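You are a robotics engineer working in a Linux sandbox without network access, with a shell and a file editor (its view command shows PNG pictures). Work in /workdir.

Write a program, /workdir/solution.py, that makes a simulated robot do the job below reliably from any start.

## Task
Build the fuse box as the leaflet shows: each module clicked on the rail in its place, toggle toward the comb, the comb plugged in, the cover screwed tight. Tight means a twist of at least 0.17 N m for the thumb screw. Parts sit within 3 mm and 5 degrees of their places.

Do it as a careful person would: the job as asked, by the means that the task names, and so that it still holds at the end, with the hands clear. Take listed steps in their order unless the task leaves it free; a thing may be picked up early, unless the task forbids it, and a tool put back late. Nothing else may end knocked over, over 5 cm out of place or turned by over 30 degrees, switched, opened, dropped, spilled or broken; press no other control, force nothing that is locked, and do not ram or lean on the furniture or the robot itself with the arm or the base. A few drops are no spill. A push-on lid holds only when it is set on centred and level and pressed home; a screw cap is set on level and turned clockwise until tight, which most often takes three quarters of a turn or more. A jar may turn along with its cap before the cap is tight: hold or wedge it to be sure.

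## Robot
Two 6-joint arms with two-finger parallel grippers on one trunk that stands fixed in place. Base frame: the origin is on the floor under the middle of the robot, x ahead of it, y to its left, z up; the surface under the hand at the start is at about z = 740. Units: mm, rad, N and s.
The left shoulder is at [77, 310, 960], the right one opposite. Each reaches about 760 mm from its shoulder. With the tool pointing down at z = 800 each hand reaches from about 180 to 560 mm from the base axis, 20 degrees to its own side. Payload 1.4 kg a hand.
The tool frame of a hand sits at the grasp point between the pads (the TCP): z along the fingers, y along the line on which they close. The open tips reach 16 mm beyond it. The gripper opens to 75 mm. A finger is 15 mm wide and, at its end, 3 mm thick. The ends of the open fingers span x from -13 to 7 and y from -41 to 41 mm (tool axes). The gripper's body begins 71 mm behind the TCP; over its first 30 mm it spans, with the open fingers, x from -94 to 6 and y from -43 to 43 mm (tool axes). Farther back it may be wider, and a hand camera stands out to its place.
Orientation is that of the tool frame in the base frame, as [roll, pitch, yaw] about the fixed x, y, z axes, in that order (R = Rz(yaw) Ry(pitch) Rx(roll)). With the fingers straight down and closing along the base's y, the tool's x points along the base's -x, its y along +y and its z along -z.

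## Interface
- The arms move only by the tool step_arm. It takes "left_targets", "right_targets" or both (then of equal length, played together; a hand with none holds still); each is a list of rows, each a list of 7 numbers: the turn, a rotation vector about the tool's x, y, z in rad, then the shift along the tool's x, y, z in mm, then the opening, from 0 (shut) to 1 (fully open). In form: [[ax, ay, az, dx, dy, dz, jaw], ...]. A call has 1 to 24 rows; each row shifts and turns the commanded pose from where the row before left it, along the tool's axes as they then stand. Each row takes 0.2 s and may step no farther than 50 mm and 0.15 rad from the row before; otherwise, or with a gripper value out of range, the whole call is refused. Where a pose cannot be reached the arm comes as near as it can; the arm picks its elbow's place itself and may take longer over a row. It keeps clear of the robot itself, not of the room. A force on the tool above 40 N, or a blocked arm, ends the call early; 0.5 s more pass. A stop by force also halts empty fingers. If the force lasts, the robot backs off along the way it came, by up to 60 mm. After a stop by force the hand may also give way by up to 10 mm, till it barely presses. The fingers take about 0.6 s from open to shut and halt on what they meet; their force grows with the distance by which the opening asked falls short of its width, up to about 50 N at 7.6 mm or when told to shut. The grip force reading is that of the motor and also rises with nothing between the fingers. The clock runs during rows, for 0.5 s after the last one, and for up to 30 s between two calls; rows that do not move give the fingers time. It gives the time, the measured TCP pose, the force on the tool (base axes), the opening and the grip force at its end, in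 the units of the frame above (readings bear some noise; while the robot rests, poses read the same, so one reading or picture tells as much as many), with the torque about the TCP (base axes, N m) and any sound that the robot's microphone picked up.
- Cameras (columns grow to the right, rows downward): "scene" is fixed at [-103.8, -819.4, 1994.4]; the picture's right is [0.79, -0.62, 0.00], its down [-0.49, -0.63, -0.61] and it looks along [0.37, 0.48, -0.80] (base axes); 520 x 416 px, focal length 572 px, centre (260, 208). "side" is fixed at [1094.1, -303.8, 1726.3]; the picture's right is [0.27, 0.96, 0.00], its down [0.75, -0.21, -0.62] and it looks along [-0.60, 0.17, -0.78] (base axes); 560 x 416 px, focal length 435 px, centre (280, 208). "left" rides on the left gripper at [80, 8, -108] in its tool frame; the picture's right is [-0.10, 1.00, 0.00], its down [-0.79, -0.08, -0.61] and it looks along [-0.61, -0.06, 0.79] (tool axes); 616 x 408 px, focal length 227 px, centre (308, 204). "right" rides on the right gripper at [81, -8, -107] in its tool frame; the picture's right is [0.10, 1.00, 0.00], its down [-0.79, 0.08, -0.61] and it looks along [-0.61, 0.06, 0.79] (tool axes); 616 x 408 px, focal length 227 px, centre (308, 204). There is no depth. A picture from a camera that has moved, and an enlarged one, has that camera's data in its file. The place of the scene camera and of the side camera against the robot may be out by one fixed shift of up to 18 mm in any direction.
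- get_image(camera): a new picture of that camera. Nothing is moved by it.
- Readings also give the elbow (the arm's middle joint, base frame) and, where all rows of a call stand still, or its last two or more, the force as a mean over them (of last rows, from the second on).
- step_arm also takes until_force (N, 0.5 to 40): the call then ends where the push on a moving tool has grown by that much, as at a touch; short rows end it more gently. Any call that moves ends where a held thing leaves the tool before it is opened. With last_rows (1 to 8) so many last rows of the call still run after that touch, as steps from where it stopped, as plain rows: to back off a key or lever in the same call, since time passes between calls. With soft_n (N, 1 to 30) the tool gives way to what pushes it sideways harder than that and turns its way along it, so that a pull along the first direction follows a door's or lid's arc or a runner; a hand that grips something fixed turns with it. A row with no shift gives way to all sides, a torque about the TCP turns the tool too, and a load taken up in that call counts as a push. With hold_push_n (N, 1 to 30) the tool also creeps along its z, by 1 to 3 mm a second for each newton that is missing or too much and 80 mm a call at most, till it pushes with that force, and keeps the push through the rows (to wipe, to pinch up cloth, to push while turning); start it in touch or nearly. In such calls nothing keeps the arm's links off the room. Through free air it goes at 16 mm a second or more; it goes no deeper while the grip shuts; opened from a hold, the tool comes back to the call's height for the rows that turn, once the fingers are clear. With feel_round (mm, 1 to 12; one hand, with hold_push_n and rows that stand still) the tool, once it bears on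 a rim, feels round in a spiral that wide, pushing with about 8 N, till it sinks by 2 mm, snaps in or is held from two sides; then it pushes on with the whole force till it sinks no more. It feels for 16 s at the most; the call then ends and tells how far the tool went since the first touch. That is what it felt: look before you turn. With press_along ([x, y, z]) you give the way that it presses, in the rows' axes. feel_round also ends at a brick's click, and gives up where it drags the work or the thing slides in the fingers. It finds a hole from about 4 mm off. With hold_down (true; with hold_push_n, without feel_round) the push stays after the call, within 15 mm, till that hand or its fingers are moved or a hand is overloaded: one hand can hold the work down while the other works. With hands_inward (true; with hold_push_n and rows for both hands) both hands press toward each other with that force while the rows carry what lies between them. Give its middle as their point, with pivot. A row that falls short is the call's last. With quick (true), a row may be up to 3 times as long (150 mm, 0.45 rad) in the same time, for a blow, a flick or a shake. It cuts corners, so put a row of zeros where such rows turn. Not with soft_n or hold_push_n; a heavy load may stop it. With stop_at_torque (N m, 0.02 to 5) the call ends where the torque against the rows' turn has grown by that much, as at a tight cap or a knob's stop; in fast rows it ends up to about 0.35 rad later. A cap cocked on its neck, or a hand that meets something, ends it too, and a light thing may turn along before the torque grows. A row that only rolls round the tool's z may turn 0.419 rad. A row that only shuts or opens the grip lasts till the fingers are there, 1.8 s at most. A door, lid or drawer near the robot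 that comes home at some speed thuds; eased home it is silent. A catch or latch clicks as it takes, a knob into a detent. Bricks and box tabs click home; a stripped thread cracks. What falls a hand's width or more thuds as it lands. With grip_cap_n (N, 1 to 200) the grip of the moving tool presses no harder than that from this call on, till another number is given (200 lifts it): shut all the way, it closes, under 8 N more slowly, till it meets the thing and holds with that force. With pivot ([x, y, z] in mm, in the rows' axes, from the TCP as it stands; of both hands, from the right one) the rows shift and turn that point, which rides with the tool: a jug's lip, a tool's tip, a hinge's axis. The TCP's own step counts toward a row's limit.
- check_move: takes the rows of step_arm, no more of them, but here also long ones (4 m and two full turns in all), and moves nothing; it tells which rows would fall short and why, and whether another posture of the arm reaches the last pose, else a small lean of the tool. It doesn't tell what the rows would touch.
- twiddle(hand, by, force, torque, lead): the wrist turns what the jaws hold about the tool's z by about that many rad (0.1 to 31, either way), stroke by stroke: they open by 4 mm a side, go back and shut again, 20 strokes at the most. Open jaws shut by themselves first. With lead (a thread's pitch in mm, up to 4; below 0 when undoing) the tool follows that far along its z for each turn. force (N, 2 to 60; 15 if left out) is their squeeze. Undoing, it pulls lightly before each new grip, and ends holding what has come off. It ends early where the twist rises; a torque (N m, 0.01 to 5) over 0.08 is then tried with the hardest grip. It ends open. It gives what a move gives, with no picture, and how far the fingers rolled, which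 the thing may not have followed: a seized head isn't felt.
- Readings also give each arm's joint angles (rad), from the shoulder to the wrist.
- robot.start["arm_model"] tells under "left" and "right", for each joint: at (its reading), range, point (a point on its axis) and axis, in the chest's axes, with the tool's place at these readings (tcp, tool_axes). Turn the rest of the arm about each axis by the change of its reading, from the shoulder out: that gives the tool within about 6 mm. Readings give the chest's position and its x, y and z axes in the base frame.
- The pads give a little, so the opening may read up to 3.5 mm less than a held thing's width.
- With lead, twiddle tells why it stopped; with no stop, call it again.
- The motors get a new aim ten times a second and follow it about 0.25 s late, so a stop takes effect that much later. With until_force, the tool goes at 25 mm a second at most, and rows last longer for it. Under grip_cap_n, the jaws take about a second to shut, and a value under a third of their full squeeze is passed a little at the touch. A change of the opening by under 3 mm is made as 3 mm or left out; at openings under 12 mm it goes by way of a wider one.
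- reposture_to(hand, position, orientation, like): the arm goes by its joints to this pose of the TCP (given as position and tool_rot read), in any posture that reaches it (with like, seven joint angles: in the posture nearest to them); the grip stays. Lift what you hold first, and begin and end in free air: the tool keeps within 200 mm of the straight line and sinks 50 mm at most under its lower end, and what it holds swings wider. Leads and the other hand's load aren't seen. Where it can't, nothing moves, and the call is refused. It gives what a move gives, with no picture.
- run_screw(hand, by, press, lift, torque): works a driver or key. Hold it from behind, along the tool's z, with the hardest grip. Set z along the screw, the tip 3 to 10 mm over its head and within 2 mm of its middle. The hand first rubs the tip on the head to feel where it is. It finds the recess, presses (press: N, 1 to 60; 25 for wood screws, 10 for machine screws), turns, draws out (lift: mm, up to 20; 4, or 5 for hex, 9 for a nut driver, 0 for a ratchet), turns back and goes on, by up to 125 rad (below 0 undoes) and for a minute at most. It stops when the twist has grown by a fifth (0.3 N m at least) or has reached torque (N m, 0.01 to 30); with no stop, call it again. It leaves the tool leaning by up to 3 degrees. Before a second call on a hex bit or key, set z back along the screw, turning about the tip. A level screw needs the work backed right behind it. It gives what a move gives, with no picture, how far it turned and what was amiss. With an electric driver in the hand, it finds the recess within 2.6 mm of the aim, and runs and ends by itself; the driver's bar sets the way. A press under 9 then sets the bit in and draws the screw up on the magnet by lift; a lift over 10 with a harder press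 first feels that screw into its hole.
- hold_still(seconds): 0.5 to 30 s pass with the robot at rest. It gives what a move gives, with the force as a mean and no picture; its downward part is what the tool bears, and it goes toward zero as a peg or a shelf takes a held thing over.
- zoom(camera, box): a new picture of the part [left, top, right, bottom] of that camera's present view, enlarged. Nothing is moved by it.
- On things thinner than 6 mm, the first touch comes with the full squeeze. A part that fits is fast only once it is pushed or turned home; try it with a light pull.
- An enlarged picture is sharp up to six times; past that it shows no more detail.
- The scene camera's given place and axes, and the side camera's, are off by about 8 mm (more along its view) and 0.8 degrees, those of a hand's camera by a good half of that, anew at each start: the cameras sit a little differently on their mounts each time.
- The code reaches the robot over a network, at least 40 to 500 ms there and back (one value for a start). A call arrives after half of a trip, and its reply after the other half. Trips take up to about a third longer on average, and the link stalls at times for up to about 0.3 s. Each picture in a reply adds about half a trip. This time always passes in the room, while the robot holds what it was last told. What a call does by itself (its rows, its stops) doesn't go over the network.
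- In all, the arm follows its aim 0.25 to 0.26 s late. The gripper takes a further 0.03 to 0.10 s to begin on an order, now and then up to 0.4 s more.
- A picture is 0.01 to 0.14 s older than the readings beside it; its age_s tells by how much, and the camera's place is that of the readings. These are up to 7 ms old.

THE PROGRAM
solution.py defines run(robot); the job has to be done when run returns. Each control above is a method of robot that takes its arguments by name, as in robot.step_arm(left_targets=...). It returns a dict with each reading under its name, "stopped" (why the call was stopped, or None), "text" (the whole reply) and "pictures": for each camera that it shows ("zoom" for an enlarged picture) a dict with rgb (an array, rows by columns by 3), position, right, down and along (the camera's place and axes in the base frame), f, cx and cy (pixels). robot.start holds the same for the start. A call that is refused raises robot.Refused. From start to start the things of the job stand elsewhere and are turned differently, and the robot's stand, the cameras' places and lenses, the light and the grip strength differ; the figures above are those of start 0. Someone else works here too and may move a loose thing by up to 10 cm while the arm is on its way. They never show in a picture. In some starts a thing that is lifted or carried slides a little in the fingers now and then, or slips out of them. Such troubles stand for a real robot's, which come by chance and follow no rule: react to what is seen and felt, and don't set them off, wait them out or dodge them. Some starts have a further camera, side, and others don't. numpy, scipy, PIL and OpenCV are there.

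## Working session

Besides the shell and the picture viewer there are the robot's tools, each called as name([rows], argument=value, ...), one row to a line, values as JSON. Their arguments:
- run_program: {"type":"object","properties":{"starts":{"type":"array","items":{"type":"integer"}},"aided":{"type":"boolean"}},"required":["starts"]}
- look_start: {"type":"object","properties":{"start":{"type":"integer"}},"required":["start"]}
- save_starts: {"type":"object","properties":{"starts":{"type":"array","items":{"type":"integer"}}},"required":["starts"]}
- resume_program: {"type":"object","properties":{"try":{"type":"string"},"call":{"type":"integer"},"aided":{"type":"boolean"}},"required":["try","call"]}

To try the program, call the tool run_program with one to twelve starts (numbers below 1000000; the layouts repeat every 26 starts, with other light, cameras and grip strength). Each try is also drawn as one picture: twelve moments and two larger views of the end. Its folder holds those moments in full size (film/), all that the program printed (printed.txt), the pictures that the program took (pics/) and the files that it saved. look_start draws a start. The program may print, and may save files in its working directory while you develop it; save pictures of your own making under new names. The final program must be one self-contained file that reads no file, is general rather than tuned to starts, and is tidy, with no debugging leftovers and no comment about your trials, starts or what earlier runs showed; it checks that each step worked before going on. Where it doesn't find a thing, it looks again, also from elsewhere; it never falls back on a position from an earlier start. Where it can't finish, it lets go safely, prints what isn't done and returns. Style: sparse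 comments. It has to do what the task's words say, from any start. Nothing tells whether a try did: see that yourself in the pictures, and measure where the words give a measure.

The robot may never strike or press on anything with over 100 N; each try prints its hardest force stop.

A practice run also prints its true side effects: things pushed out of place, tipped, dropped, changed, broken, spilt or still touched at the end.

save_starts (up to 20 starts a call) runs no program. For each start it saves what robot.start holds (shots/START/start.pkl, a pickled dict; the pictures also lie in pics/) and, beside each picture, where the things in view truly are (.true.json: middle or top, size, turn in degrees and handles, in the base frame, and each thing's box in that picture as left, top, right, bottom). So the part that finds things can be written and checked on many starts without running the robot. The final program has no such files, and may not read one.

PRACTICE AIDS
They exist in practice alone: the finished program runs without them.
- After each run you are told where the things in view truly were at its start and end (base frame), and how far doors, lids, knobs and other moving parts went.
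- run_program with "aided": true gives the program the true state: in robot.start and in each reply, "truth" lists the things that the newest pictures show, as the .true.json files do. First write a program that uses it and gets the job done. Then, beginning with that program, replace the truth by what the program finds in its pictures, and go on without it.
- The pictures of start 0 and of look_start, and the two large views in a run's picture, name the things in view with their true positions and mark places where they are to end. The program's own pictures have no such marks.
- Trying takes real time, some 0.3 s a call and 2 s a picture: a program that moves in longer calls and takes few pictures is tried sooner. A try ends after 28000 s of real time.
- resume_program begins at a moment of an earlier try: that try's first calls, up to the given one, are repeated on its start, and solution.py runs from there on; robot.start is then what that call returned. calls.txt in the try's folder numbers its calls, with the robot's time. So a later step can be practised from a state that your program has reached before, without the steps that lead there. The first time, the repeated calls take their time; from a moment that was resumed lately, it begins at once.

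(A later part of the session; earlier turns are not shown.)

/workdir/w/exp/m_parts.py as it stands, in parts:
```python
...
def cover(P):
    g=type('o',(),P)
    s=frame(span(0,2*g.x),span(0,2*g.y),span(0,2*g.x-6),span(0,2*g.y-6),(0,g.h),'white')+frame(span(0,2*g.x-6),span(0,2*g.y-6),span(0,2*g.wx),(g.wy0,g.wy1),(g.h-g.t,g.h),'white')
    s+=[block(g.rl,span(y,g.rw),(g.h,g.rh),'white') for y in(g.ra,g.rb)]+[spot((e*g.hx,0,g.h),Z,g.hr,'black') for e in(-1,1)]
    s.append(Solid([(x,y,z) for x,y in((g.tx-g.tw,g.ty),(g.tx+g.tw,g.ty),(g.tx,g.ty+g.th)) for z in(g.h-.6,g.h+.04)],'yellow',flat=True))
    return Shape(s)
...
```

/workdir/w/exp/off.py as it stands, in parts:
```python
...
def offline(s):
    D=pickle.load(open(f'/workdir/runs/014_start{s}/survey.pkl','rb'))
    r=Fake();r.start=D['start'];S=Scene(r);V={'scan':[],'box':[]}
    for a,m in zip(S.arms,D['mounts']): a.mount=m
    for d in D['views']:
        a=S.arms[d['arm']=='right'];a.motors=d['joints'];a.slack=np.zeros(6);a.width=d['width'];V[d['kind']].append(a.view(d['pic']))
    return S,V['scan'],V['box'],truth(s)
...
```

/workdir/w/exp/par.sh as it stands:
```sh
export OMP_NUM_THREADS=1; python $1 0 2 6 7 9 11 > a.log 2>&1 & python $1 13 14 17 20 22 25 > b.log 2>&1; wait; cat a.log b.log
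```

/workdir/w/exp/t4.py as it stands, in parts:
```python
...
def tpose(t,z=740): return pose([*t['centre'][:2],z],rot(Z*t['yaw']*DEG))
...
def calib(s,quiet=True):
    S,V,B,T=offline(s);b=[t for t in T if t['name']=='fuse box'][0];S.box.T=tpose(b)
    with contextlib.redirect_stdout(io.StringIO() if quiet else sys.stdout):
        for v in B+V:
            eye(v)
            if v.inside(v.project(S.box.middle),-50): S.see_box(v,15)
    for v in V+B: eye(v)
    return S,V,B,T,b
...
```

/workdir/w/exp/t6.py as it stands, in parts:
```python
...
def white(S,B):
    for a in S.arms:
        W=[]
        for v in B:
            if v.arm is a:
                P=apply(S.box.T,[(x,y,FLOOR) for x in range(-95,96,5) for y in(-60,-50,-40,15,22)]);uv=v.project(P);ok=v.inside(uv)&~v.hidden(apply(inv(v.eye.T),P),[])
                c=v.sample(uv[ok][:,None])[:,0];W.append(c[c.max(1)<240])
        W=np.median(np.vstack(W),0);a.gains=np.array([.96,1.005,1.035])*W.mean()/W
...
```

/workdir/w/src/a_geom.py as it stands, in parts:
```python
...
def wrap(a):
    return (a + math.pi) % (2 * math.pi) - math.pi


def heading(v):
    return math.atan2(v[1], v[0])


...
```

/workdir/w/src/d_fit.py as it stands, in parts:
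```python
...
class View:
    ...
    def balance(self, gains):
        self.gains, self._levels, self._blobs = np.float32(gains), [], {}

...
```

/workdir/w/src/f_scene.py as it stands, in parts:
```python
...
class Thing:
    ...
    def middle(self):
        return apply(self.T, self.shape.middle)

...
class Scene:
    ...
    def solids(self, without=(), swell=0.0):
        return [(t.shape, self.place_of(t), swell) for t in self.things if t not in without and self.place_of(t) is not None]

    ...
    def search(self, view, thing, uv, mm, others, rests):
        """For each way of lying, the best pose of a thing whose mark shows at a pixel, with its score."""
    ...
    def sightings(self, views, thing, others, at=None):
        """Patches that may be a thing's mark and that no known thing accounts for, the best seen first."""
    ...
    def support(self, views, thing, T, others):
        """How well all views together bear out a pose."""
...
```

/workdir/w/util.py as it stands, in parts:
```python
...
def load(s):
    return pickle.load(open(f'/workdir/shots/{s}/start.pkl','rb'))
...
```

run_program(starts=[1,3,4,5,8,10,12])

```text
start 1: the program crashed; ended at 0 s after 0 calls; force stops 0; side effects: none; picture: runs/015_start1/film.png
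truly, at the start (base frame, mm): fuse box middle [620.0, -70.0, 785.0], turned -90.0 degrees; neutral bar middle [513.0, 180.0, 754.0], turned -103.0 degrees; earth bar middle [580.0, 442.0, 766.0], turned 1.0 degrees; busbar comb middle [306.0, -181.0, 749.0], turned -165.0 degrees; fuse box cover middle [508.0, -553.0, 785.0], turned -17.0 degrees; earth leakage module middle [653.0, 149.0, 758.0], turned -60.0 degrees; rail breaker middle [425.0, 270.0, 792.0], turned -89.0 degrees; rail breaker middle [423.0, 414.0, 792.0], turned -89.0 degrees; rail breaker middle [541.0, 320.0, 792.0], turned -89.0 degrees; rail breaker middle [542.0, 272.0, 792.0], turned -89.0 degrees; rail breaker middle [424.0, 366.0, 792.0], turned -89.0 degrees; rail breaker middle [424.0, 318.0, 792.0], turned -89.0 degrees; thumb screw middle [402.0, -140.0, 755.0], turned 80.0 degrees; thumb screw middle [453.0, -92.0, 755.0], turned -96.0 degrees; breaker board middle [519.0, 344.0, 749.0], turned -89.0 degrees; cover board middle [493.0, -415.0, 754.0], turned -95.0 degrees
truly, at the end (base frame, mm): fuse box middle [620.0, -70.0, 785.0], turned -90.0 degrees; neutral bar middle [513.0, 180.0, 754.0], turned -103.0 degrees; earth bar middle [580.0, 442.0, 766.0], turned 1.0 degrees; busbar comb middle [306.0, -181.0, 749.0], turned -165.0 degrees; fuse box cover middle [508.0, -553.0, 785.0], turned -17.0 degrees; earth leakage module middle [653.0, 149.0, 758.0], turned -60.0 degrees; rail breaker middle [425.0, 270.0, 792.0], turned -89.0 degrees; rail breaker middle [423.0, 414.0, 792.0], turned -89.0 degrees; rail breaker middle [541.0, 320.0, 792.0], turned -89.0 degrees; rail breaker middle [542.0, 272.0, 792.0], turned -89.0 degrees; rail breaker middle [424.0, 366.0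, 792.0], turned -89.0 degrees; rail breaker middle [424.0, 318.0, 792.0], turned -89.0 degrees; thumb screw middle [402.0, -140.0, 755.0], turned 80.0 degrees; thumb screw middle [453.0, -92.0, 755.0], turned -96.0 degrees; breaker board middle [519.0, 344.0, 749.0], turned -89.0 degrees; cover board middle [493.0, -415.0, 754.0], turned -95.0 degrees
Traceback (most recent call last):
  File "solution.py", line 5, in run
    S=Scene(robot);out=[];b=tr(robot,'fuse box');S.box.T=pose([*b['centre'][:2],740],rot(Z*b['yaw']*DEG));mounts=[]
                            ~~^^^^^^^^^^^^^^^^^^
  File "/workdir/w/exp/dev.py", line 23, in tr
    L=[t for t in robot.start['truth'] if t['name']==name]
                  ~~~~~~~~~~~^^^^^^^^^
KeyError: 'truth'

start 3: the program crashed; ended at 0 s after 0 calls; force stops 0; side effects: none; picture: runs/015_start3/film.png
truly, at the start (base frame, mm): fuse box middle [608.0, -64.0, 785.0], turned -88.0 degrees; neutral bar middle [326.0, 227.0, 754.0], turned 124.0 degrees; earth bar middle [627.0, 299.0, 766.0], turned 125.0 degrees; busbar comb middle [363.0, -96.0, 749.0], turned 104.0 degrees; fuse box cover middle [528.0, -491.0, 787.0], turned -10.0 degrees; earth leakage module middle [737.0, 347.0, 758.0], turned 11.0 degrees; rail breaker middle [420.0, 261.0, 792.0], turned -89.0 degrees; rail breaker middle [417.0, 405.0, 792.0], turned -89.0 degrees; rail breaker middle [536.0, 310.0, 792.0], turned -89.0 degrees; rail breaker middle [537.0, 262.0, 792.0], turned -89.0 degrees; rail breaker middle [418.0, 357.0, 792.0], turned -89.0 degrees; rail breaker middle [419.0, 309.0, 792.0], turned -89.0 degrees; thumb screw middle [384.0, -212.0, 755.0], turned -28.0 degrees; thumb screw middle [463.0, -227.0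, 755.0], turned -55.0 degrees; breaker board middle [513.0, 334.0, 749.0], turned -89.0 degrees; cover board middle [515.0, -413.0, 754.0], turned -99.0 degrees
truly, at the end (base frame, mm): fuse box middle [608.0, -64.0, 785.0], turned -88.0 degrees; neutral bar middle [326.0, 227.0, 754.0], turned 124.0 degrees; earth bar middle [627.0, 299.0, 766.0], turned 125.0 degrees; busbar comb middle [363.0, -96.0, 749.0], turned 104.0 degrees; fuse box cover middle [528.0, -491.0, 787.0], turned -10.0 degrees; earth leakage module middle [737.0, 347.0, 758.0], turned 11.0 degrees; rail breaker middle [420.0, 261.0, 792.0], turned -89.0 degrees; rail breaker middle [417.0, 405.0, 792.0], turned -89.0 degrees; rail breaker middle [536.0, 310.0, 792.0], turned -89.0 degrees; rail breaker middle [537.0, 262.0, 792.0], turned -89.0 degrees; rail breaker middle [418.0, 357.0, 792.0], turned -89.0 degrees; rail breaker middle [419.0, 309.0, 792.0], turned -89.0 degrees; thumb screw middle [384.0, -212.0, 755.0], turned -28.0 degrees; thumb screw middle [463.0, -227.0, 755.0], turned -55.0 degrees; breaker board middle [513.0, 334.0, 749.0], turned -89.0 degrees; cover board middle [515.0, -413.0, 754.0], turned -99.0 degrees
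Traceback (most recent call last):
  File "solution.py", line 5, in run
    S=Scene(robot);out=[];b=tr(robot,'fuse box');S.box.T=pose([*b['centre'][:2],740],rot(Z*b['yaw']*DEG));mounts=[]
                            ~~^^^^^^^^^^^^^^^^^^
  File "/workdir/w/exp/dev.py", line 23, in tr
    L=[t for t in robot.start['truth'] if t['name']==name]
                  ~~~~~~~~~~~^^^^^^^^^
KeyError: 'truth'

start 4: the program crashed; ended at 0 s after 0 calls; force stops 0; side effects: none; picture: runs/015_start4/film.png
truly, at the start (base frame, mm): fuse box middle [670.0, -120.0, 785.0], turned -90.0 degrees; neutral bar middle [742.0, 405.0, 754.0], turned -76.0 degrees; earth bar middle [615.0, 123.0, 754.0], turned -57.0 degrees; busbar comb middle [462.0, -179.0, 749.0], turned 84.0 degrees; fuse box cover middle [560.0, -567.0, 788.0], turned -176.0 degrees; earth leakage module middle [497.0, 48.0, 758.0], turned -128.0 degrees; rail breaker middle [459.0, 220.0, 792.0], turned -89.0 degrees; rail breaker middle [458.0, 364.0, 792.0], turned -89.0 degrees; rail breaker middle [576.0, 269.0, 792.0], turned -89.0 degrees; rail breaker middle [576.0, 221.0, 792.0], turned -89.0 degrees; rail breaker middle [458.0, 316.0, 792.0], turned -89.0 degrees; rail breaker middle [459.0, 268.0, 792.0], turned -89.0 degrees; thumb screw middle [387.0, -103.0, 755.0], turned 95.0 degrees; thumb screw middle [387.0, -213.0, 755.0], turned 146.0 degrees; cover board middle [548.0, -464.0, 754.0], turned -79.0 degrees; breaker board middle [554.0, 293.0, 749.0], turned -89.0 degrees
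truly, at the end (base frame, mm): fuse box middle [670.0, -120.0, 785.0], turned -90.0 degrees; neutral bar middle [742.0, 405.0, 754.0], turned -76.0 degrees; earth bar middle [615.0, 123.0, 754.0], turned -57.0 degrees; busbar comb middle [462.0, -179.0, 749.0], turned 84.0 degrees; fuse box cover middle [560.0, -567.0, 788.0], turned -176.0 degrees; earth leakage module middle [497.0, 48.0, 758.0], turned -128.0 degrees; rail breaker middle [459.0, 220.0, 792.0], turned -89.0 degrees; rail breaker middle [458.0, 364.0, 792.0], turned -89.0 degrees; rail breaker middle [576.0, 269.0, 792.0], turned -89.0 degrees; rail breaker middle [576.0, 221.0, 792.0], turned -89.0 degrees; rail breaker middle [458.0, 316.0, 792.0], turned -89.0 degrees; rail breaker middle [459.0, 268.0, 792.0], turned -89.0 degrees; thumb screw middle [387.0, -103.0, 755.0], turned 95.0 degrees; thumb screw middle [387.0, -213.0, 755.0], turned 146.0 degrees; cover board middle [548.0, -464.0, 754.0], turned -79.0 degrees; breaker board middle [554.0, 293.0, 749.0], turned -89.0 degrees
Traceback (most recent call last):
  File "solution.py", line 5, in run
    S=Scene(robot);out=[];b=tr(robot,'fuse box');S.box.T=pose([*b['centre'][:2],740],rot(Z*b['yaw']*DEG));mounts=[]
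                            ~~^^^^^^^^^^^^^^^^^^
  File "/workdir/w/exp/dev.py", line 23, in tr
    L=[t for t in robot.start['truth'] if t['name']==name]
                  ~~~~~~~~~~~^^^^^^^^^
KeyError: 'truth'

start 5: the program crashed; ended at 0 s after 0 calls; force stops 0; side effects: none; picture: runs/015_start5/film.png
truly, at the start (base frame, mm): fuse box middle [595.0, -43.0, 785.0], turned -92.0 degrees; neutral bar middle [621.0, 475.0, 746.0], turned -58.0 degrees; earth bar middle [455.0, 478.0, 746.0], turned 34.0 degrees; busbar comb middle [289.0, -112.0, 749.0], turned -101.0 degrees; fuse box cover middle [475.0, -472.0, 788.0], turned 67.0 degrees; earth leakage module middle [714.0, 340.0, 758.0], turned 156.0 degrees; rail breaker middle [424.0, 271.0, 792.0], turned -93.0 degrees; rail breaker middle [431.0, 415.0, 792.0], turned -93.0 degrees; rail breaker middle [543.0, 313.0, 792.0], turned -93.0 degrees; rail breaker middle [541.0, 265.0, 792.0], turned -93.0 degrees; rail breaker middle [429.0, 367.0, 792.0], turned -93.0 degrees; rail breaker middle [427.0, 319.0, 792.0], turned -93.0 degrees; thumb screw middle [362.0, -249.0, 755.0], turned -161.0 degrees; thumb screw middle [433.0, -234.0, 755.0], turned -152.0 degrees; breaker board middle [523.0, 338.0, 749.0], turned -93.0 degrees; cover board middle [515.0, -393.0, 754.0], turned -94.0 degrees
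truly, at the end (base frame, mm): fuse box middle [595.0, -43.0, 785.0], turned -92.0 degrees; neutral bar middle [621.0, 475.0, 746.0], turned -58.0 degrees; earth bar middle [455.0, 478.0, 746.0], turned 34.0 degrees; busbar comb middle [289.0, -112.0, 749.0], turned -101.0 degrees; fuse box cover middle [475.0, -472.0, 788.0], turned 67.0 degrees; earth leakage module middle [714.0, 340.0, 758.0], turned 156.0 degrees; rail breaker middle [424.0, 271.0, 792.0], turned -93.0 degrees; rail breaker middle [431.0, 415.0, 792.0], turned -93.0 degrees; rail breaker middle [543.0, 313.0, 792.0], turned -93.0 degrees; rail breaker middle [541.0, 265.0, 792.0], turned -93.0 degrees; rail breaker middle [429.0, 367.0, 792.0], turned -93.0 degrees; rail breaker middle [427.0, 319.0, 792.0], turned -93.0 degrees; thumb screw middle [362.0, -249.0, 755.0], turned -161.0 degrees; thumb screw middle [433.0, -234.0, 755.0], turned -152.0 degrees; breaker board middle [523.0, 338.0, 749.0], turned -93.0 degrees; cover board middle [515.0, -393.0, 754.0], turned -94.0 degrees
Traceback (most recent call last):
  File "solution.py", line 5, in run
    S=Scene(robot);out=[];b=tr(robot,'fuse box');S.box.T=pose([*b['centre'][:2],740],rot(Z*b['yaw']*DEG));mounts=[]
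                            ~~^^^^^^^^^^^^^^^^^^
  File "/workdir/w/exp/dev.py", line 23, in tr
    L=[t for t in robot.start['truth'] if t['name']==name]
                  ~~~~~~~~~~~^^^^^^^^^
KeyError: 'truth'

start 8: the program crashed; ended at 0 s after 0 calls; force stops 0; side effects: none; picture: runs/015_start8/film.png
truly, at the start (base frame, mm): fuse box middle [670.0, -20.0, 785.0], turned -90.0 degrees; neutral bar middle [426.0, 189.0, 754.0], turned -177.0 degrees; earth bar middle [487.0, 533.0, 754.0], turned 130.0 degrees; busbar comb middle [411.0, -102.0, 749.0], turned -26.0 degrees; fuse box cover middle [584.0, -405.0, 788.0], turned -7.0 degrees; earth leakage module middle [587.0, 196.0, 758.0], turned -132.0 degrees; rail breaker middle [455.0, 324.0, 792.0], turned -90.0 degrees; rail breaker middle [456.0, 468.0, 792.0], turned -90.0 degrees; rail breaker middle [572.0, 371.0, 792.0], turned -90.0 degrees; rail breaker middle [572.0, 323.0, 792.0], turned -90.0 degrees; rail breaker middle [455.0, 420.0, 792.0], turned -90.0 degrees; rail breaker middle [455.0, 372.0, 792.0], turned -90.0 degrees; thumb screw middle [488.0, 27.0, 755.0], turned 144.0 degrees; thumb screw middle [715.0, -300.0, 767.0], turned 91.0 degrees; breaker board middle [550.0, 396.0, 749.0], turned -90.0 degrees; cover board middle [590.0, -361.0, 754.0], turned -97.0 degrees
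truly, at the end (base frame, mm): fuse box middle [670.0, -20.0, 785.0], turned -90.0 degrees; neutral bar middle [426.0, 189.0, 754.0], turned -177.0 degrees; earth bar middle [487.0, 533.0, 754.0], turned 130.0 degrees; busbar comb middle [411.0, -102.0, 749.0], turned -26.0 degrees; fuse box cover middle [584.0, -405.0, 788.0], turned -7.0 degrees; earth leakage module middle [587.0, 196.0, 758.0], turned -132.0 degrees; rail breaker middle [455.0, 324.0, 792.0], turned -90.0 degrees; rail breaker middle [456.0, 468.0, 792.0], turned -90.0 degrees; rail breaker middle [572.0, 371.0, 792.0], turned -90.0 degrees; rail breaker middle [572.0, 323.0, 792.0], turned -90.0 degrees; rail breaker middle [455.0, 420.0, 792.0], turned -90.0 degrees; rail breaker middle [455.0, 372.0, 792.0], turned -90.0 degrees; thumb screw middle [488.0, 27.0, 755.0], turned 144.0 degrees; thumb screw middle [715.0, -300.0, 767.0], turned 91.0 degrees; breaker board middle [550.0, 396.0, 749.0], turned -90.0 degrees; cover board middle [590.0, -361.0, 754.0], turned -97.0 degrees
Traceback (most recent call last):
  File "solution.py", line 5, in run
    S=Scene(robot);out=[];b=tr(robot,'fuse box');S.box.T=pose([*b['centre'][:2],740],rot(Z*b['yaw']*DEG));mounts=[]
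                            ~~^^^^^^^^^^^^^^^^^^
  File "/workdir/w/exp/dev.py", line 23, in tr
    L=[t for t in robot.start['truth'] if t['name']==name]
                  ~~~~~~~~~~~^^^^^^^^^
KeyError: 'truth'

start 10: the program crashed; ended at 0 s after 0 calls; force stops 0; side effects: none; picture: runs/015_start10/film.png
truly, at the start (base frame, mm): fuse box middle [601.0, -43.0, 785.0], turned -90.0 degrees; neutral bar middle [342.0, 276.0, 754.0], turned -88.0 degrees; earth bar middle [714.0, 351.0, 754.0], turned 119.0 degrees; busbar comb middle [593.0, -231.0, 749.0], turned 176.0 degrees; fuse box cover middle [560.0, -427.0, 788.0], turned 164.0 degrees; earth leakage module middle [572.0, 179.0, 758.0], turned 2.0 degrees; rail breaker middle [432.0, 261.0, 792.0], turned -90.0 degrees; rail breaker middle [432.0, 405.0, 792.0], turned -90.0 degrees; rail breaker middle [549.0, 308.0, 792.0], turned -90.0 degrees; rail breaker middle [549.0, 260.0, 792.0], turned -90.0 degrees; rail breaker middle [432.0, 357.0, 792.0], turned -90.0 degrees; rail breaker middle [432.0, 309.0, 792.0], turned -90.0 degrees; thumb screw middle [483.0, -278.0, 767.0], turned 31.0 degrees; thumb screw middle [346.0, -163.0, 755.0], turned -90.0 degrees; breaker board middle [527.0, 332.0, 749.0], turned -90.0 degrees; cover board middle [545.0, -387.0, 754.0], turned -99.0 degrees
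truly, at the end (base frame, mm): fuse box middle [601.0, -43.0, 785.0], turned -90.0 degrees; neutral bar middle [342.0, 276.0, 754.0], turned -88.0 degrees; earth bar middle [714.0, 351.0, 754.0], turned 119.0 degrees; busbar comb middle [593.0, -231.0, 749.0], turned 176.0 degrees; fuse box cover middle [560.0, -427.0, 788.0], turned 164.0 degrees; earth leakage module middle [572.0, 179.0, 758.0], turned 2.0 degrees; rail breaker middle [432.0, 261.0, 792.0], turned -90.0 degrees; rail breaker middle [432.0, 405.0, 792.0], turned -90.0 degrees; rail breaker middle [549.0, 308.0, 792.0], turned -90.0 degrees; rail breaker middle [549.0, 260.0, 792.0], turned -90.0 degrees; rail breaker middle [432.0, 357.0, 792.0], turned -90.0 degrees; rail breaker middle [432.0, 309.0, 792.0], turned -90.0 degrees; thumb screw middle [483.0, -278.0, 767.0], turned 31.0 degrees; thumb screw middle [346.0, -163.0, 755.0], turned -90.0 degrees; breaker board middle [527.0, 332.0, 749.0], turned -90.0 degrees; cover board middle [545.0, -387.0, 754.0], turned -99.0 degrees
Traceback (most recent call last):
  File "solution.py", line 5, in run
    S=Scene(robot);out=[];b=tr(robot,'fuse box');S.box.T=pose([*b['centre'][:2],740],rot(Z*b['yaw']*DEG));mounts=[]
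                            ~~^^^^^^^^^^^^^^^^^^
  File "/workdir/w/exp/dev.py", line 23, in tr
    L=[t for t in robot.start['truth'] if t['name']==name]
                  ~~~~~~~~~~~^^^^^^^^^
KeyError: 'truth'

start 12: the program crashed; ended at 0 s after 0 calls; force stops 0; side effects: none; picture: runs/015_start12/film.png
truly, at the start (base frame, mm): fuse box middle [597.0, -52.0, 785.0], turned -92.0 degrees; neutral bar middle [613.0, 473.0, 754.0], turned -126.0 degrees; earth bar middle [382.0, 200.0, 746.0], turned -159.0 degrees; busbar comb middle [582.0, -293.0, 766.0], turned 12.0 degrees; fuse box cover middle [539.0, -489.0, 788.0], turned 88.0 degrees; earth leakage module middle [489.0, 499.0, 758.0], turned 59.0 degrees; rail breaker middle [425.0, 258.0, 792.0], turned -90.0 degrees; rail breaker middle [425.0, 402.0, 792.0], turned -90.0 degrees; rail breaker middle [542.0, 306.0, 792.0], turned -90.0 degrees; rail breaker middle [542.0, 258.0, 792.0], turned -90.0 degrees; rail breaker middle [425.0, 354.0, 792.0], turned -90.0 degrees; rail breaker middle [425.0, 306.0, 792.0], turned -90.0 degrees; thumb screw middle [617.0, -242.0, 767.0], turned 60.0 degrees; thumb screw middle [445.0, -119.0, 755.0], turned -101.0 degrees; breaker board middle [520.0, 330.0, 749.0], turned -90.0 degrees; cover board middle [534.0, -400.0, 754.0], turned -78.0 degrees
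truly, at the end (base frame, mm): fuse box middle [597.0, -52.0, 785.0], turned -92.0 degrees; neutral bar middle [613.0, 473.0, 754.0], turned -126.0 degrees; earth bar middle [382.0, 200.0, 746.0], turned -159.0 degrees; busbar comb middle [582.0, -293.0, 766.0], turned 12.0 degrees; fuse box cover middle [539.0, -489.0, 788.0], turned 88.0 degrees; earth leakage module middle [489.0, 499.0, 758.0], turned 59.0 degrees; rail breaker middle [425.0, 258.0, 792.0], turned -90.0 degrees; rail breaker middle [425.0, 402.0, 792.0], turned -90.0 degrees; rail breaker middle [542.0, 306.0, 792.0], turned -90.0 degrees; rail breaker middle [542.0, 258.0, 792.0], turned -90.0 degrees; rail breaker middle [425.0, 354.0, 792.0], turned -90.0 degrees; rail breaker middle [425.0, 306.0, 792.0], turned -90.0 degrees; thumb screw middle [617.0, -242.0, 767.0], turned 60.0 degrees; thumb screw middle [445.0, -119.0, 755.0], turned -101.0 degrees; breaker board middle [520.0, 330.0, 749.0], turned -90.0 degrees; cover board middle [534.0, -400.0, 754.0], turned -78.0 degrees
Traceback (most recent call last):
  File "solution.py", line 5, in run
    S=Scene(robot);out=[];b=tr(robot,'fuse box');S.box.T=pose([*b['centre'][:2],740],rot(Z*b['yaw']*DEG));mounts=[]
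                            ~~^^^^^^^^^^^^^^^^^^
  File "/workdir/w/exp/dev.py", line 23, in tr
    L=[t for t in robot.start['truth'] if t['name']==name]
                  ~~~~~~~~~~~^^^^^^^^^
KeyError: 'truth'
```

run_program(starts=[15,16,18,19,21,23,24])

```text
start 15: the program crashed; ended at 0 s after 0 calls; force stops 0; side effects: none; picture: runs/016_start15/film.png
truly, at the start (base frame, mm): fuse box middle [606.0, -128.0, 785.0], turned -94.0 degrees; neutral bar middle [690.0, 145.0, 754.0], turned -30.0 degrees; earth bar middle [562.0, 438.0, 754.0], turned 153.0 degrees; busbar comb middle [388.0, -174.0, 749.0], turned -22.0 degrees; fuse box cover middle [531.0, -521.0, 788.0], turned -7.0 degrees; earth leakage module middle [555.0, 153.0, 765.0], turned -67.0 degrees; rail breaker middle [432.0, 214.0, 792.0], turned -89.0 degrees; rail breaker middle [428.0, 358.0, 792.0], turned -89.0 degrees; rail breaker middle [548.0, 265.0, 792.0], turned -89.0 degrees; rail breaker middle [549.0, 217.0, 792.0], turned -89.0 degrees; rail breaker middle [429.0, 310.0, 792.0], turned -89.0 degrees; rail breaker middle [431.0, 262.0, 792.0], turned -89.0 degrees; thumb screw middle [516.0, -332.0, 767.0], turned -95.0 degrees; thumb screw middle [432.0, -304.0, 755.0], turned -122.0 degrees; breaker board middle [525.0, 289.0, 749.0], turned -89.0 degrees; cover board middle [505.0, -456.0, 754.0], turned -88.0 degrees
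truly, at the end (base frame, mm): fuse box middle [606.0, -128.0, 785.0], turned -94.0 degrees; neutral bar middle [690.0, 145.0, 754.0], turned -30.0 degrees; earth bar middle [562.0, 438.0, 754.0], turned 153.0 degrees; busbar comb middle [388.0, -174.0, 749.0], turned -22.0 degrees; fuse box cover middle [531.0, -521.0, 788.0], turned -7.0 degrees; earth leakage module middle [555.0, 153.0, 765.0], turned -67.0 degrees; rail breaker middle [432.0, 214.0, 792.0], turned -89.0 degrees; rail breaker middle [428.0, 358.0, 792.0], turned -89.0 degrees; rail breaker middle [548.0, 265.0, 792.0], turned -89.0 degrees; rail breaker middle [549.0, 217.0, 792.0], turned -89.0 degrees; rail breaker middle [429.0, 310.0, 792.0], turned -89.0 degrees; rail breaker middle [431.0, 262.0, 792.0], turned -89.0 degrees; thumb screw middle [516.0, -332.0, 767.0], turned -95.0 degrees; thumb screw middle [432.0, -304.0, 755.0], turned -122.0 degrees; breaker board middle [525.0, 289.0, 749.0], turned -89.0 degrees; cover board middle [505.0, -456.0, 754.0], turned -88.0 degrees
Traceback (most recent call last):
  File "solution.py", line 5, in run
    S=Scene(robot);out=[];b=tr(robot,'fuse box');S.box.T=pose([*b['centre'][:2],740],rot(Z*b['yaw']*DEG));mounts=[]
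                            ~~^^^^^^^^^^^^^^^^^^
  File "/workdir/w/exp/dev.py", line 23, in tr
    L=[t for t in robot.start['truth'] if t['name']==name]
                  ~~~~~~~~~~~^^^^^^^^^
KeyError: 'truth'

start 16: the program crashed; ended at 0 s after 0 calls; force stops 0; side effects: none; picture: runs/016_start16/film.png
truly, at the start (base frame, mm): fuse box middle [610.0, 24.0, 785.0], turned -87.0 degrees; neutral bar middle [433.0, 571.0, 746.0], turned 141.0 degrees; earth bar middle [679.0, 524.0, 764.0], turned 10.0 degrees; busbar comb middle [605.0, -214.0, 766.0], turned -4.0 degrees; fuse box cover middle [529.0, -381.0, 788.0], turned -90.0 degrees; earth leakage module middle [413.0, 233.0, 758.0], turned 27.0 degrees; rail breaker middle [434.0, 358.0, 792.0], turned -88.0 degrees; rail breaker middle [430.0, 502.0, 792.0], turned -88.0 degrees; rail breaker middle [550.0, 409.0, 792.0], turned -88.0 degrees; rail breaker middle [551.0, 361.0, 792.0], turned -88.0 degrees; rail breaker middle [431.0, 454.0, 792.0], turned -88.0 degrees; rail breaker middle [433.0, 406.0, 792.0], turned -88.0 degrees; thumb screw middle [349.0, -154.0, 755.0], turned -25.0 degrees; thumb screw middle [516.0, -197.0, 767.0], turned 80.0 degrees; cover board middle [530.0, -305.0, 754.0], turned -94.0 degrees; breaker board middle [527.0, 433.0, 749.0], turned -88.0 degrees
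truly, at the end (base frame, mm): fuse box middle [610.0, 24.0, 785.0], turned -87.0 degrees; neutral bar middle [433.0, 571.0, 746.0], turned 141.0 degrees; earth bar middle [679.0, 524.0, 764.0], turned 10.0 degrees; busbar comb middle [605.0, -214.0, 766.0], turned -4.0 degrees; fuse box cover middle [529.0, -381.0, 788.0], turned -90.0 degrees; earth leakage module middle [413.0, 233.0, 758.0], turned 27.0 degrees; rail breaker middle [434.0, 358.0, 792.0], turned -88.0 degrees; rail breaker middle [430.0, 502.0, 792.0], turned -88.0 degrees; rail breaker middle [550.0, 409.0, 792.0], turned -88.0 degrees; rail breaker middle [551.0, 361.0, 792.0], turned -88.0 degrees; rail breaker middle [431.0, 454.0, 792.0], turned -88.0 degrees; rail breaker middle [433.0, 406.0, 792.0], turned -88.0 degrees; thumb screw middle [349.0, -154.0, 755.0], turned -25.0 degrees; thumb screw middle [516.0, -197.0, 767.0], turned 80.0 degrees; cover board middle [530.0, -305.0, 754.0], turned -94.0 degrees; breaker board middle [527.0, 433.0, 749.0], turned -88.0 degrees
Traceback (most recent call last):
  File "solution.py", line 5, in run
    S=Scene(robot);out=[];b=tr(robot,'fuse box');S.box.T=pose([*b['centre'][:2],740],rot(Z*b['yaw']*DEG));mounts=[]
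                            ~~^^^^^^^^^^^^^^^^^^
  File "/workdir/w/exp/dev.py", line 23, in tr
    L=[t for t in robot.start['truth'] if t['name']==name]
                  ~~~~~~~~~~~^^^^^^^^^
KeyError: 'truth'

start 18: the program crashed; ended at 0 s after 0 calls; force stops 0; side effects: none; picture: runs/016_start18/film.png
truly, at the start (base frame, mm): fuse box middle [595.0, -44.0, 785.0], turned -80.0 degrees; neutral bar middle [726.0, 313.0, 754.0], turned -38.0 degrees; earth bar middle [668.0, 484.0, 754.0], turned 115.0 degrees; busbar comb middle [297.0, -250.0, 749.0], turned -34.0 degrees; fuse box cover middle [506.0, -466.0, 788.0], turned -127.0 degrees; earth leakage module middle [523.0, 499.0, 764.0], turned 91.0 degrees; rail breaker middle [432.0, 281.0, 792.0], turned -89.0 degrees; rail breaker middle [429.0, 425.0, 792.0], turned -89.0 degrees; rail breaker middle [548.0, 332.0, 792.0], turned -89.0 degrees; rail breaker middle [549.0, 284.0, 792.0], turned -89.0 degrees; rail breaker middle [430.0, 377.0, 792.0], turned -89.0 degrees; rail breaker middle [431.0, 329.0, 792.0], turned -89.0 degrees; thumb screw middle [645.0, -266.0, 767.0], turned 127.0 degrees; thumb screw middle [415.0, -171.0, 755.0], turned -125.0 degrees; cover board middle [533.0, -392.0, 754.0], turned -95.0 degrees; breaker board middle [525.0, 355.0, 749.0], turned -89.0 degrees
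truly, at the end (base frame, mm): fuse box middle [595.0, -44.0, 785.0], turned -80.0 degrees; neutral bar middle [726.0, 313.0, 754.0], turned -38.0 degrees; earth bar middle [668.0, 484.0, 754.0], turned 115.0 degrees; busbar comb middle [297.0, -250.0, 749.0], turned -34.0 degrees; fuse box cover middle [506.0, -466.0, 788.0], turned -127.0 degrees; earth leakage module middle [523.0, 499.0, 764.0], turned 91.0 degrees; rail breaker middle [432.0, 281.0, 792.0], turned -89.0 degrees; rail breaker middle [429.0, 425.0, 792.0], turned -89.0 degrees; rail breaker middle [548.0, 332.0, 792.0], turned -89.0 degrees; rail breaker middle [549.0, 284.0, 792.0], turned -89.0 degrees; rail breaker middle [430.0, 377.0, 792.0], turned -89.0 degrees; rail breaker middle [431.0, 329.0, 792.0], turned -89.0 degrees; thumb screw middle [645.0, -266.0, 767.0], turned 127.0 degrees; thumb screw middle [415.0, -171.0, 755.0], turned -125.0 degrees; cover board middle [533.0, -392.0, 754.0], turned -95.0 degrees; breaker board middle [525.0, 355.0, 749.0], turned -89.0 degrees
Traceback (most recent call last):
  File "solution.py", line 5, in run
    S=Scene(robot);out=[];b=tr(robot,'fuse box');S.box.T=pose([*b['centre'][:2],740],rot(Z*b['yaw']*DEG));mounts=[]
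                            ~~^^^^^^^^^^^^^^^^^^
  File "/workdir/w/exp/dev.py", line 23, in tr
    L=[t for t in robot.start['truth'] if t['name']==name]
                  ~~~~~~~~~~~^^^^^^^^^
KeyError: 'truth'

start 19: the program crashed; ended at 0 s after 0 calls; force stops 0; side effects: none; picture: runs/016_start19/film.png
truly, at the start (base frame, mm): fuse box middle [600.0, -49.0, 785.0], turned -91.0 degrees; neutral bar middle [388.0, 176.0, 754.0], turned -175.0 degrees; earth bar middle [665.0, 182.0, 754.0], turned 56.0 degrees; busbar comb middle [275.0, -187.0, 749.0], turned -104.0 degrees; fuse box cover middle [470.0, -490.0, 788.0], turned 29.0 degrees; earth leakage module middle [482.0, 171.0, 758.0], turned 15.0 degrees; rail breaker middle [427.0, 268.0, 792.0], turned -86.0 degrees; rail breaker middle [417.0, 412.0, 792.0], turned -86.0 degrees; rail breaker middle [540.0, 324.0, 792.0], turned -86.0 degrees; rail breaker middle [543.0, 276.0, 792.0], turned -86.0 degrees; rail breaker middle [420.0, 364.0, 792.0], turned -86.0 degrees; rail breaker middle [423.0, 316.0, 792.0], turned -86.0 degrees; thumb screw middle [694.0, -250.0, 755.0], turned -67.0 degrees; thumb screw middle [671.0, -343.0, 755.0], turned -101.0 degrees; breaker board middle [517.0, 346.0, 749.0], turned -86.0 degrees; cover board middle [505.0, -415.0, 754.0], turned -94.0 degrees
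truly, at the end (base frame, mm): fuse box middle [600.0, -49.0, 785.0], turned -91.0 degrees; neutral bar middle [388.0, 176.0, 754.0], turned -175.0 degrees; earth bar middle [665.0, 182.0, 754.0], turned 56.0 degrees; busbar comb middle [275.0, -187.0, 749.0], turned -104.0 degrees; fuse box cover middle [470.0, -490.0, 788.0], turned 29.0 degrees; earth leakage module middle [482.0, 171.0, 758.0], turned 15.0 degrees; rail breaker middle [427.0, 268.0, 792.0], turned -86.0 degrees; rail breaker middle [417.0, 412.0, 792.0], turned -86.0 degrees; rail breaker middle [540.0, 324.0, 792.0], turned -86.0 degrees; rail breaker middle [543.0, 276.0, 792.0], turned -86.0 degrees; rail breaker middle [420.0, 364.0, 792.0], turned -86.0 degrees; rail breaker middle [423.0, 316.0, 792.0], turned -86.0 degrees; thumb screw middle [694.0, -250.0, 755.0], turned -67.0 degrees; thumb screw middle [671.0, -343.0, 755.0], turned -101.0 degrees; breaker board middle [517.0, 346.0, 749.0], turned -86.0 degrees; cover board middle [505.0, -415.0, 754.0], turned -94.0 degrees
Traceback (most recent call last):
  File "solution.py", line 5, in run
    S=Scene(robot);out=[];b=tr(robot,'fuse box');S.box.T=pose([*b['centre'][:2],740],rot(Z*b['yaw']*DEG));mounts=[]
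                            ~~^^^^^^^^^^^^^^^^^^
  File "/workdir/w/exp/dev.py", line 23, in tr
    L=[t for t in robot.start['truth'] if t['name']==name]
                  ~~~~~~~~~~~^^^^^^^^^
KeyError: 'truth'

start 21: the program crashed; ended at 0 s after 0 calls; force stops 0; side effects: none; picture: runs/016_start21/film.png
truly, at the start (base frame, mm): fuse box middle [620.0, -70.0, 785.0], turned -90.0 degrees; neutral bar middle [584.0, 146.0, 754.0], turned 32.0 degrees; earth bar middle [534.0, 469.0, 746.0], turned 154.0 degrees; busbar comb middle [424.0, -134.0, 749.0], turned -25.0 degrees; fuse box cover middle [469.0, -487.0, 788.0], turned 154.0 degrees; earth leakage module middle [393.0, 504.0, 758.0], turned -110.0 degrees; rail breaker middle [403.0, 277.0, 792.0], turned -97.0 degrees; rail breaker middle [421.0, 420.0, 792.0], turned -97.0 degrees; rail breaker middle [525.0, 311.0, 792.0], turned -97.0 degrees; rail breaker middle [519.0, 263.0, 792.0], turned -97.0 degrees; rail breaker middle [415.0, 373.0, 792.0], turned -97.0 degrees; rail breaker middle [409.0, 325.0, 792.0], turned -97.0 degrees; thumb screw middle [461.0, -251.0, 755.0], turned 160.0 degrees; thumb screw middle [367.0, -198.0, 755.0], turned -5.0 degrees; breaker board middle [506.0, 337.0, 749.0], turned -97.0 degrees; cover board middle [503.0, -405.0, 754.0], turned -90.0 degrees
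truly, at the end (base frame, mm): fuse box middle [620.0, -70.0, 785.0], turned -90.0 degrees; neutral bar middle [584.0, 146.0, 754.0], turned 32.0 degrees; earth bar middle [534.0, 469.0, 746.0], turned 154.0 degrees; busbar comb middle [424.0, -134.0, 749.0], turned -25.0 degrees; fuse box cover middle [469.0, -487.0, 788.0], turned 154.0 degrees; earth leakage module middle [393.0, 504.0, 758.0], turned -110.0 degrees; rail breaker middle [403.0, 277.0, 792.0], turned -97.0 degrees; rail breaker middle [421.0, 420.0, 792.0], turned -97.0 degrees; rail breaker middle [525.0, 311.0, 792.0], turned -97.0 degrees; rail breaker middle [519.0, 263.0, 792.0], turned -97.0 degrees; rail breaker middle [415.0, 373.0, 792.0], turned -97.0 degrees; rail breaker middle [409.0, 325.0, 792.0], turned -97.0 degrees; thumb screw middle [461.0, -251.0, 755.0], turned 160.0 degrees; thumb screw middle [367.0, -198.0, 755.0], turned -5.0 degrees; breaker board middle [506.0, 337.0, 749.0], turned -97.0 degrees; cover board middle [503.0, -405.0, 754.0], turned -90.0 degrees
Traceback (most recent call last):
  File "solution.py", line 5, in run
    S=Scene(robot);out=[];b=tr(robot,'fuse box');S.box.T=pose([*b['centre'][:2],740],rot(Z*b['yaw']*DEG));mounts=[]
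                            ~~^^^^^^^^^^^^^^^^^^
  File "/workdir/w/exp/dev.py", line 23, in tr
    L=[t for t in robot.start['truth'] if t['name']==name]
                  ~~~~~~~~~~~^^^^^^^^^
KeyError: 'truth'

start 23: the program crashed; ended at 0 s after 0 calls; force stops 0; side effects: none; picture: runs/016_start23/film.png
truly, at the start (base frame, mm): fuse box middle [598.0, 48.0, 785.0], turned -96.0 degrees; neutral bar middle [655.0, 573.0, 746.0], turned -158.0 degrees; earth bar middle [481.0, 294.0, 754.0], turned -36.0 degrees; busbar comb middle [425.0, -104.0, 756.0], turned -82.0 degrees; fuse box cover middle [492.0, -415.0, 785.0], turned 155.0 degrees; earth leakage module middle [470.0, 601.0, 758.0], turned 167.0 degrees; rail breaker middle [425.0, 358.0, 792.0], turned -90.0 degrees; rail breaker middle [425.0, 502.0, 792.0], turned -90.0 degrees; rail breaker middle [542.0, 406.0, 792.0], turned -90.0 degrees; rail breaker middle [542.0, 358.0, 792.0], turned -90.0 degrees; rail breaker middle [425.0, 454.0, 792.0], turned -90.0 degrees; rail breaker middle [425.0, 406.0, 792.0], turned -90.0 degrees; thumb screw middle [312.0, -162.0, 755.0], turned 141.0 degrees; thumb screw middle [509.0, -161.0, 767.0], turned 98.0 degrees; breaker board middle [520.0, 430.0, 749.0], turned -90.0 degrees; cover board middle [535.0, -302.0, 754.0], turned -94.0 degrees
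truly, at the end (base frame, mm): fuse box middle [598.0, 48.0, 785.0], turned -96.0 degrees; neutral bar middle [655.0, 573.0, 746.0], turned -158.0 degrees; earth bar middle [481.0, 294.0, 754.0], turned -36.0 degrees; busbar comb middle [425.0, -104.0, 756.0], turned -82.0 degrees; fuse box cover middle [492.0, -415.0, 785.0], turned 155.0 degrees; earth leakage module middle [470.0, 601.0, 758.0], turned 167.0 degrees; rail breaker middle [425.0, 358.0, 792.0], turned -90.0 degrees; rail breaker middle [425.0, 502.0, 792.0], turned -90.0 degrees; rail breaker middle [542.0, 406.0, 792.0], turned -90.0 degrees; rail breaker middle [542.0, 358.0, 792.0], turned -90.0 degrees; rail breaker middle [425.0, 454.0, 792.0], turned -90.0 degrees; rail breaker middle [425.0, 406.0, 792.0], turned -90.0 degrees; thumb screw middle [312.0, -162.0, 755.0], turned 141.0 degrees; thumb screw middle [509.0, -161.0, 767.0], turned 98.0 degrees; breaker board middle [520.0, 430.0, 749.0], turned -90.0 degrees; cover board middle [535.0, -302.0, 754.0], turned -94.0 degrees
Traceback (most recent call last):
  File "solution.py", line 5, in run
    S=Scene(robot);out=[];b=tr(robot,'fuse box');S.box.T=pose([*b['centre'][:2],740],rot(Z*b['yaw']*DEG));mounts=[]
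                            ~~^^^^^^^^^^^^^^^^^^
  File "/workdir/w/exp/dev.py", line 23, in tr
    L=[t for t in robot.start['truth'] if t['name']==name]
                  ~~~~~~~~~~~^^^^^^^^^
KeyError: 'truth'

start 24: the program crashed; ended at 0 s after 0 calls; force stops 0; side effects: none; picture: runs/016_start24/film.png
truly, at the start (base frame, mm): fuse box middle [615.0, 17.0, 785.0], turned -90.0 degrees; neutral bar middle [514.0, 559.0, 761.0], turned -58.0 degrees; earth bar middle [583.0, 244.0, 754.0], turned 159.0 degrees; busbar comb middle [423.0, 118.0, 749.0], turned -140.0 degrees; fuse box cover middle [551.0, -358.0, 788.0], turned -86.0 degrees; earth leakage module middle [353.0, 223.0, 758.0], turned -97.0 degrees; rail breaker middle [403.0, 369.0, 792.0], turned -93.0 degrees; rail breaker middle [412.0, 513.0, 792.0], turned -93.0 degrees; rail breaker middle [523.0, 410.0, 792.0], turned -93.0 degrees; rail breaker middle [520.0, 362.0, 792.0], turned -93.0 degrees; rail breaker middle [409.0, 465.0, 792.0], turned -93.0 degrees; rail breaker middle [406.0, 417.0, 792.0], turned -93.0 degrees; thumb screw middle [395.0, -236.0, 767.0], turned 89.0 degrees; thumb screw middle [341.0, -276.0, 755.0], turned 114.0 degrees; cover board middle [540.0, -303.0, 754.0], turned -87.0 degrees; breaker board middle [503.0, 435.0, 749.0], turned -93.0 degrees
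truly, at the end (base frame, mm): fuse box middle [615.0, 17.0, 785.0], turned -90.0 degrees; neutral bar middle [514.0, 559.0, 761.0], turned -58.0 degrees; earth bar middle [583.0, 244.0, 754.0], turned 159.0 degrees; busbar comb middle [423.0, 118.0, 749.0], turned -140.0 degrees; fuse box cover middle [551.0, -358.0, 788.0], turned -86.0 degrees; earth leakage module middle [353.0, 223.0, 758.0], turned -97.0 degrees; rail breaker middle [403.0, 369.0, 792.0], turned -93.0 degrees; rail breaker middle [412.0, 513.0, 792.0], turned -93.0 degrees; rail breaker middle [523.0, 410.0, 792.0], turned -93.0 degrees; rail breaker middle [520.0, 362.0, 792.0], turned -93.0 degrees; rail breaker middle [409.0, 465.0, 792.0], turned -93.0 degrees; rail breaker middle [406.0, 417.0, 792.0], turned -93.0 degrees; thumb screw middle [395.0, -236.0, 767.0], turned 89.0 degrees; thumb screw middle [341.0, -276.0, 755.0], turned 114.0 degrees; cover board middle [540.0, -303.0, 754.0], turned -87.0 degrees; breaker board middle [503.0, 435.0, 749.0], turned -93.0 degrees
Traceback (most recent call last):
  File "solution.py", line 5, in run
    S=Scene(robot);out=[];b=tr(robot,'fuse box');S.box.T=pose([*b['centre'][:2],740],rot(Z*b['yaw']*DEG));mounts=[]
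                            ~~^^^^^^^^^^^^^^^^^^
  File "/workdir/w/exp/dev.py", line 23, in tr
    L=[t for t in robot.start['truth'] if t['name']==name]
                  ~~~~~~~~~~~^^^^^^^^^
KeyError: 'truth'
```

```bash
cd /workdir/w/exp; cat > t10.py <<'EOF'
from t6 import *
for s in [int(x) for x in sys.argv[1:]] or STARTS:
    S,V,B,T=offline(s);b=[t for t in T if t['name']=='fuse box'][0];t0=time.time()
    th=S.box;res=[]
    sg=S.sightings(V,th,[])
    for q,view,uv,p in sg[:8]:
        t1=time.time();f=S.search(view,th,uv,30,[],th.rests)
        if f:
            sc,_,P=max(f,key=lambda f:f[0]);res.append(f'{q:.2f}:{sc:.2f}@{np.linalg.norm(P[:2,3]-b["centre"][:2]):.0f},{wrap(heading(P[:3,0])-b["yaw"]*DEG)/DEG:.0f}')
        else: res.append(f'{q:.2f}:-')
    print(s,len(sg),*res,round(time.time()-t0),flush=True)
EOF
bash par.sh t10.py
```

```text
0 19 1.48:0.04@459,84 1.23:0.05@284,86 1.05:0.04@523,-6 1.05:0.07@337,84 1.04:0.07@336,84 0.78:0.58@13,3 0.73:0.15@302,-1 0.73:0.15@302,-1 3
2 21 1.46:0.03@267,-179 1.45:0.04@479,98 1.43:0.04@251,-179 1.41:0.04@469,97 0.98:0.04@343,90 0.98:0.05@348,94 0.68:0.08@463,-172 0.65:0.05@342,3 4
6 22 1.31:0.05@516,91 1.27:0.06@453,-179 1.11:0.04@277,178 0.99:0.10@365,4 0.99:0.12@369,4 0.95:0.04@496,-87 0.92:0.04@277,180 0.92:0.04@276,180 5
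7 16 1.39:0.06@360,85 1.32:0.04@375,-94 1.24:0.07@469,-179 1.24:0.04@478,86 1.24:0.05@478,86 1.10:0.09@459,92 0.96:0.09@414,-88 0.96:0.09@353,91 5
9 22 1.18:0.06@296,85 1.16:0.06@259,177 1.15:0.08@285,86 1.15:0.04@330,77 1.13:0.04@479,91 1.11:0.04@462,87 1.08:0.11@366,-135 1.08:0.10@366,-135 4
11 16 1.49:0.04@384,-93 1.49:0.04@384,-93 1.08:0.08@462,180 1.00:0.08@557,105 1.00:0.08@557,105 0.88:0.07@325,92 0.85:0.07@324,91 0.77:0.08@459,-176 4
13 15 1.22:0.04@334,85 1.19:0.04@333,88 1.11:0.05@413,107 1.08:0.05@360,-83 1.08:0.05@360,-83 1.08:0.06@450,98 1.02:0.05@461,-82 0.76:0.58@6,3 3
14 21 1.35:0.05@329,68 1.23:0.08@452,76 1.08:0.07@412,-83 1.08:0.09@410,-83 1.06:0.07@372,-104 1.04:0.07@327,77 1.03:0.12@456,-173 1.03:0.12@456,-173 4
17 26 1.55:0.06@457,-63 1.55:0.06@457,-63 1.28:0.05@430,-69 1.27:0.08@437,-77 1.26:0.06@438,-77 0.88:0.05@269,107 0.71:0.12@497,-65 0.71:0.11@490,-64 5
20 17 1.50:0.06@270,-177 1.50:0.06@270,-177 1.49:0.09@460,90 1.45:0.08@450,90 1.25:0.09@428,-77 1.25:0.09@429,-77 1.13:0.07@352,86 1.13:0.07@352,86 4
22 21 1.13:0.06@507,-90 1.10:0.09@486,178 1.05:0.05@267,-172 1.02:0.06@263,178 0.93:0.08@558,-2 0.81:0.09@343,88 0.81:0.10@259,-82 0.81:0.05@347,85 4
25 17 1.21:0.06@285,-173 1.21:0.06@285,-173 1.12:0.07@506,-85 1.08:0.07@443,94 0.77:0.08@342,96 0.77:0.08@342,96 0.72:0.05@475,-169 0.71:0.05@440,-85 4
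```

```bash
cd /workdir/w/exp; cat > t11.py <<'EOF'
from t6 import *
for s in [int(x) for x in sys.argv[1:]] or STARTS:
    S,V,B,T,b=calib(s);white(S,B);t0=time.time()
    for v in V: v.balance(v.arm.gains)
    for t,P in zip(S.things,pickle.load(open(f'det{s}.pkl','rb'))): 
        if t is S.cover or t in S.breakers: t.T=P
    th=S.boards[1];th.mark=('wood',(0,0,12),0,0);tb=[t for t in T if t['name']=='cover board'][0];res=[];others=S.solids([th],1.)
    at=np.array([*S.cover.middle[:2]+[0,80],752]);W=tpose(b)@inv(S.box.T)
    for q,view,uv,p in S.sightings(V,th,others,at)[:4]:
        f=S.search(view,th,uv,80,others,th.rests)
        if f:
            sc,_,P=max(f,key=lambda f:f[0]);sup=S.support(V,th,P,others);P=W@P;res.append(f'{q:.2f}:{sc:.2f}/{sup:.2f}@{np.linalg.norm(P[:2,3]-tb["centre"][:2]):.0f},{wrap(heading(P[:3,0])-tb["yaw"]*DEG)/DEG:.0f}')
        else: res.append(f'{q:.2f}:-')
    print(s,*res,round(time.time()-t0),'true',round(S.support(V,th,inv(W)@tpose(tb),others),2),flush=True)
EOF
bash par.sh t11.py
```

```text
0 0.97:0.04/0.03@199,175 0.63:0.15/0.18@34,1 1 true 0.41
2 0.90:0.46/0.39@3,0 0.85:0.43/0.32@8,91 0.85:0.41/0.39@3,0 0.30:0.47/0.36@10,-89 2 true 0.4
Traceback (most recent call last):
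  File "/workdir/w/exp/t11.py", line 7, in <module>
    th=S.boards[1];th.mark=('wood',(0,0,12),0,0);tb=[t for t in T if t['name']=='cover board'][0];res=[];others=S.solids([th],1.)
                                                    ~~~~~~~~~~~~~~~~~~~~~~~~~~~~~~~~~~~~~~~~~~^^^
IndexError: list index out of range
13 0.91:0.30/0.29@60,179 0.41:0.20/0.23@25,-1 1 true 0.4
14 0.93:0.17/0.21@20,-90 0.93:0.12/0.04@53,-161 0.65:0.31/0.31@9,90 1 true 0.42
Traceback (most recent call last):
  File "/workdir/w/exp/t11.py", line 7, in <module>
    th=S.boards[1];th.mark=('wood',(0,0,12),0,0);tb=[t for t in T if t['name']=='cover board'][0];res=[];others=S.solids([th],1.)
                                                    ~~~~~~~~~~~~~~~~~~~~~~~~~~~~~~~~~~~~~~~~~~^^^
IndexError: list index out of range
```

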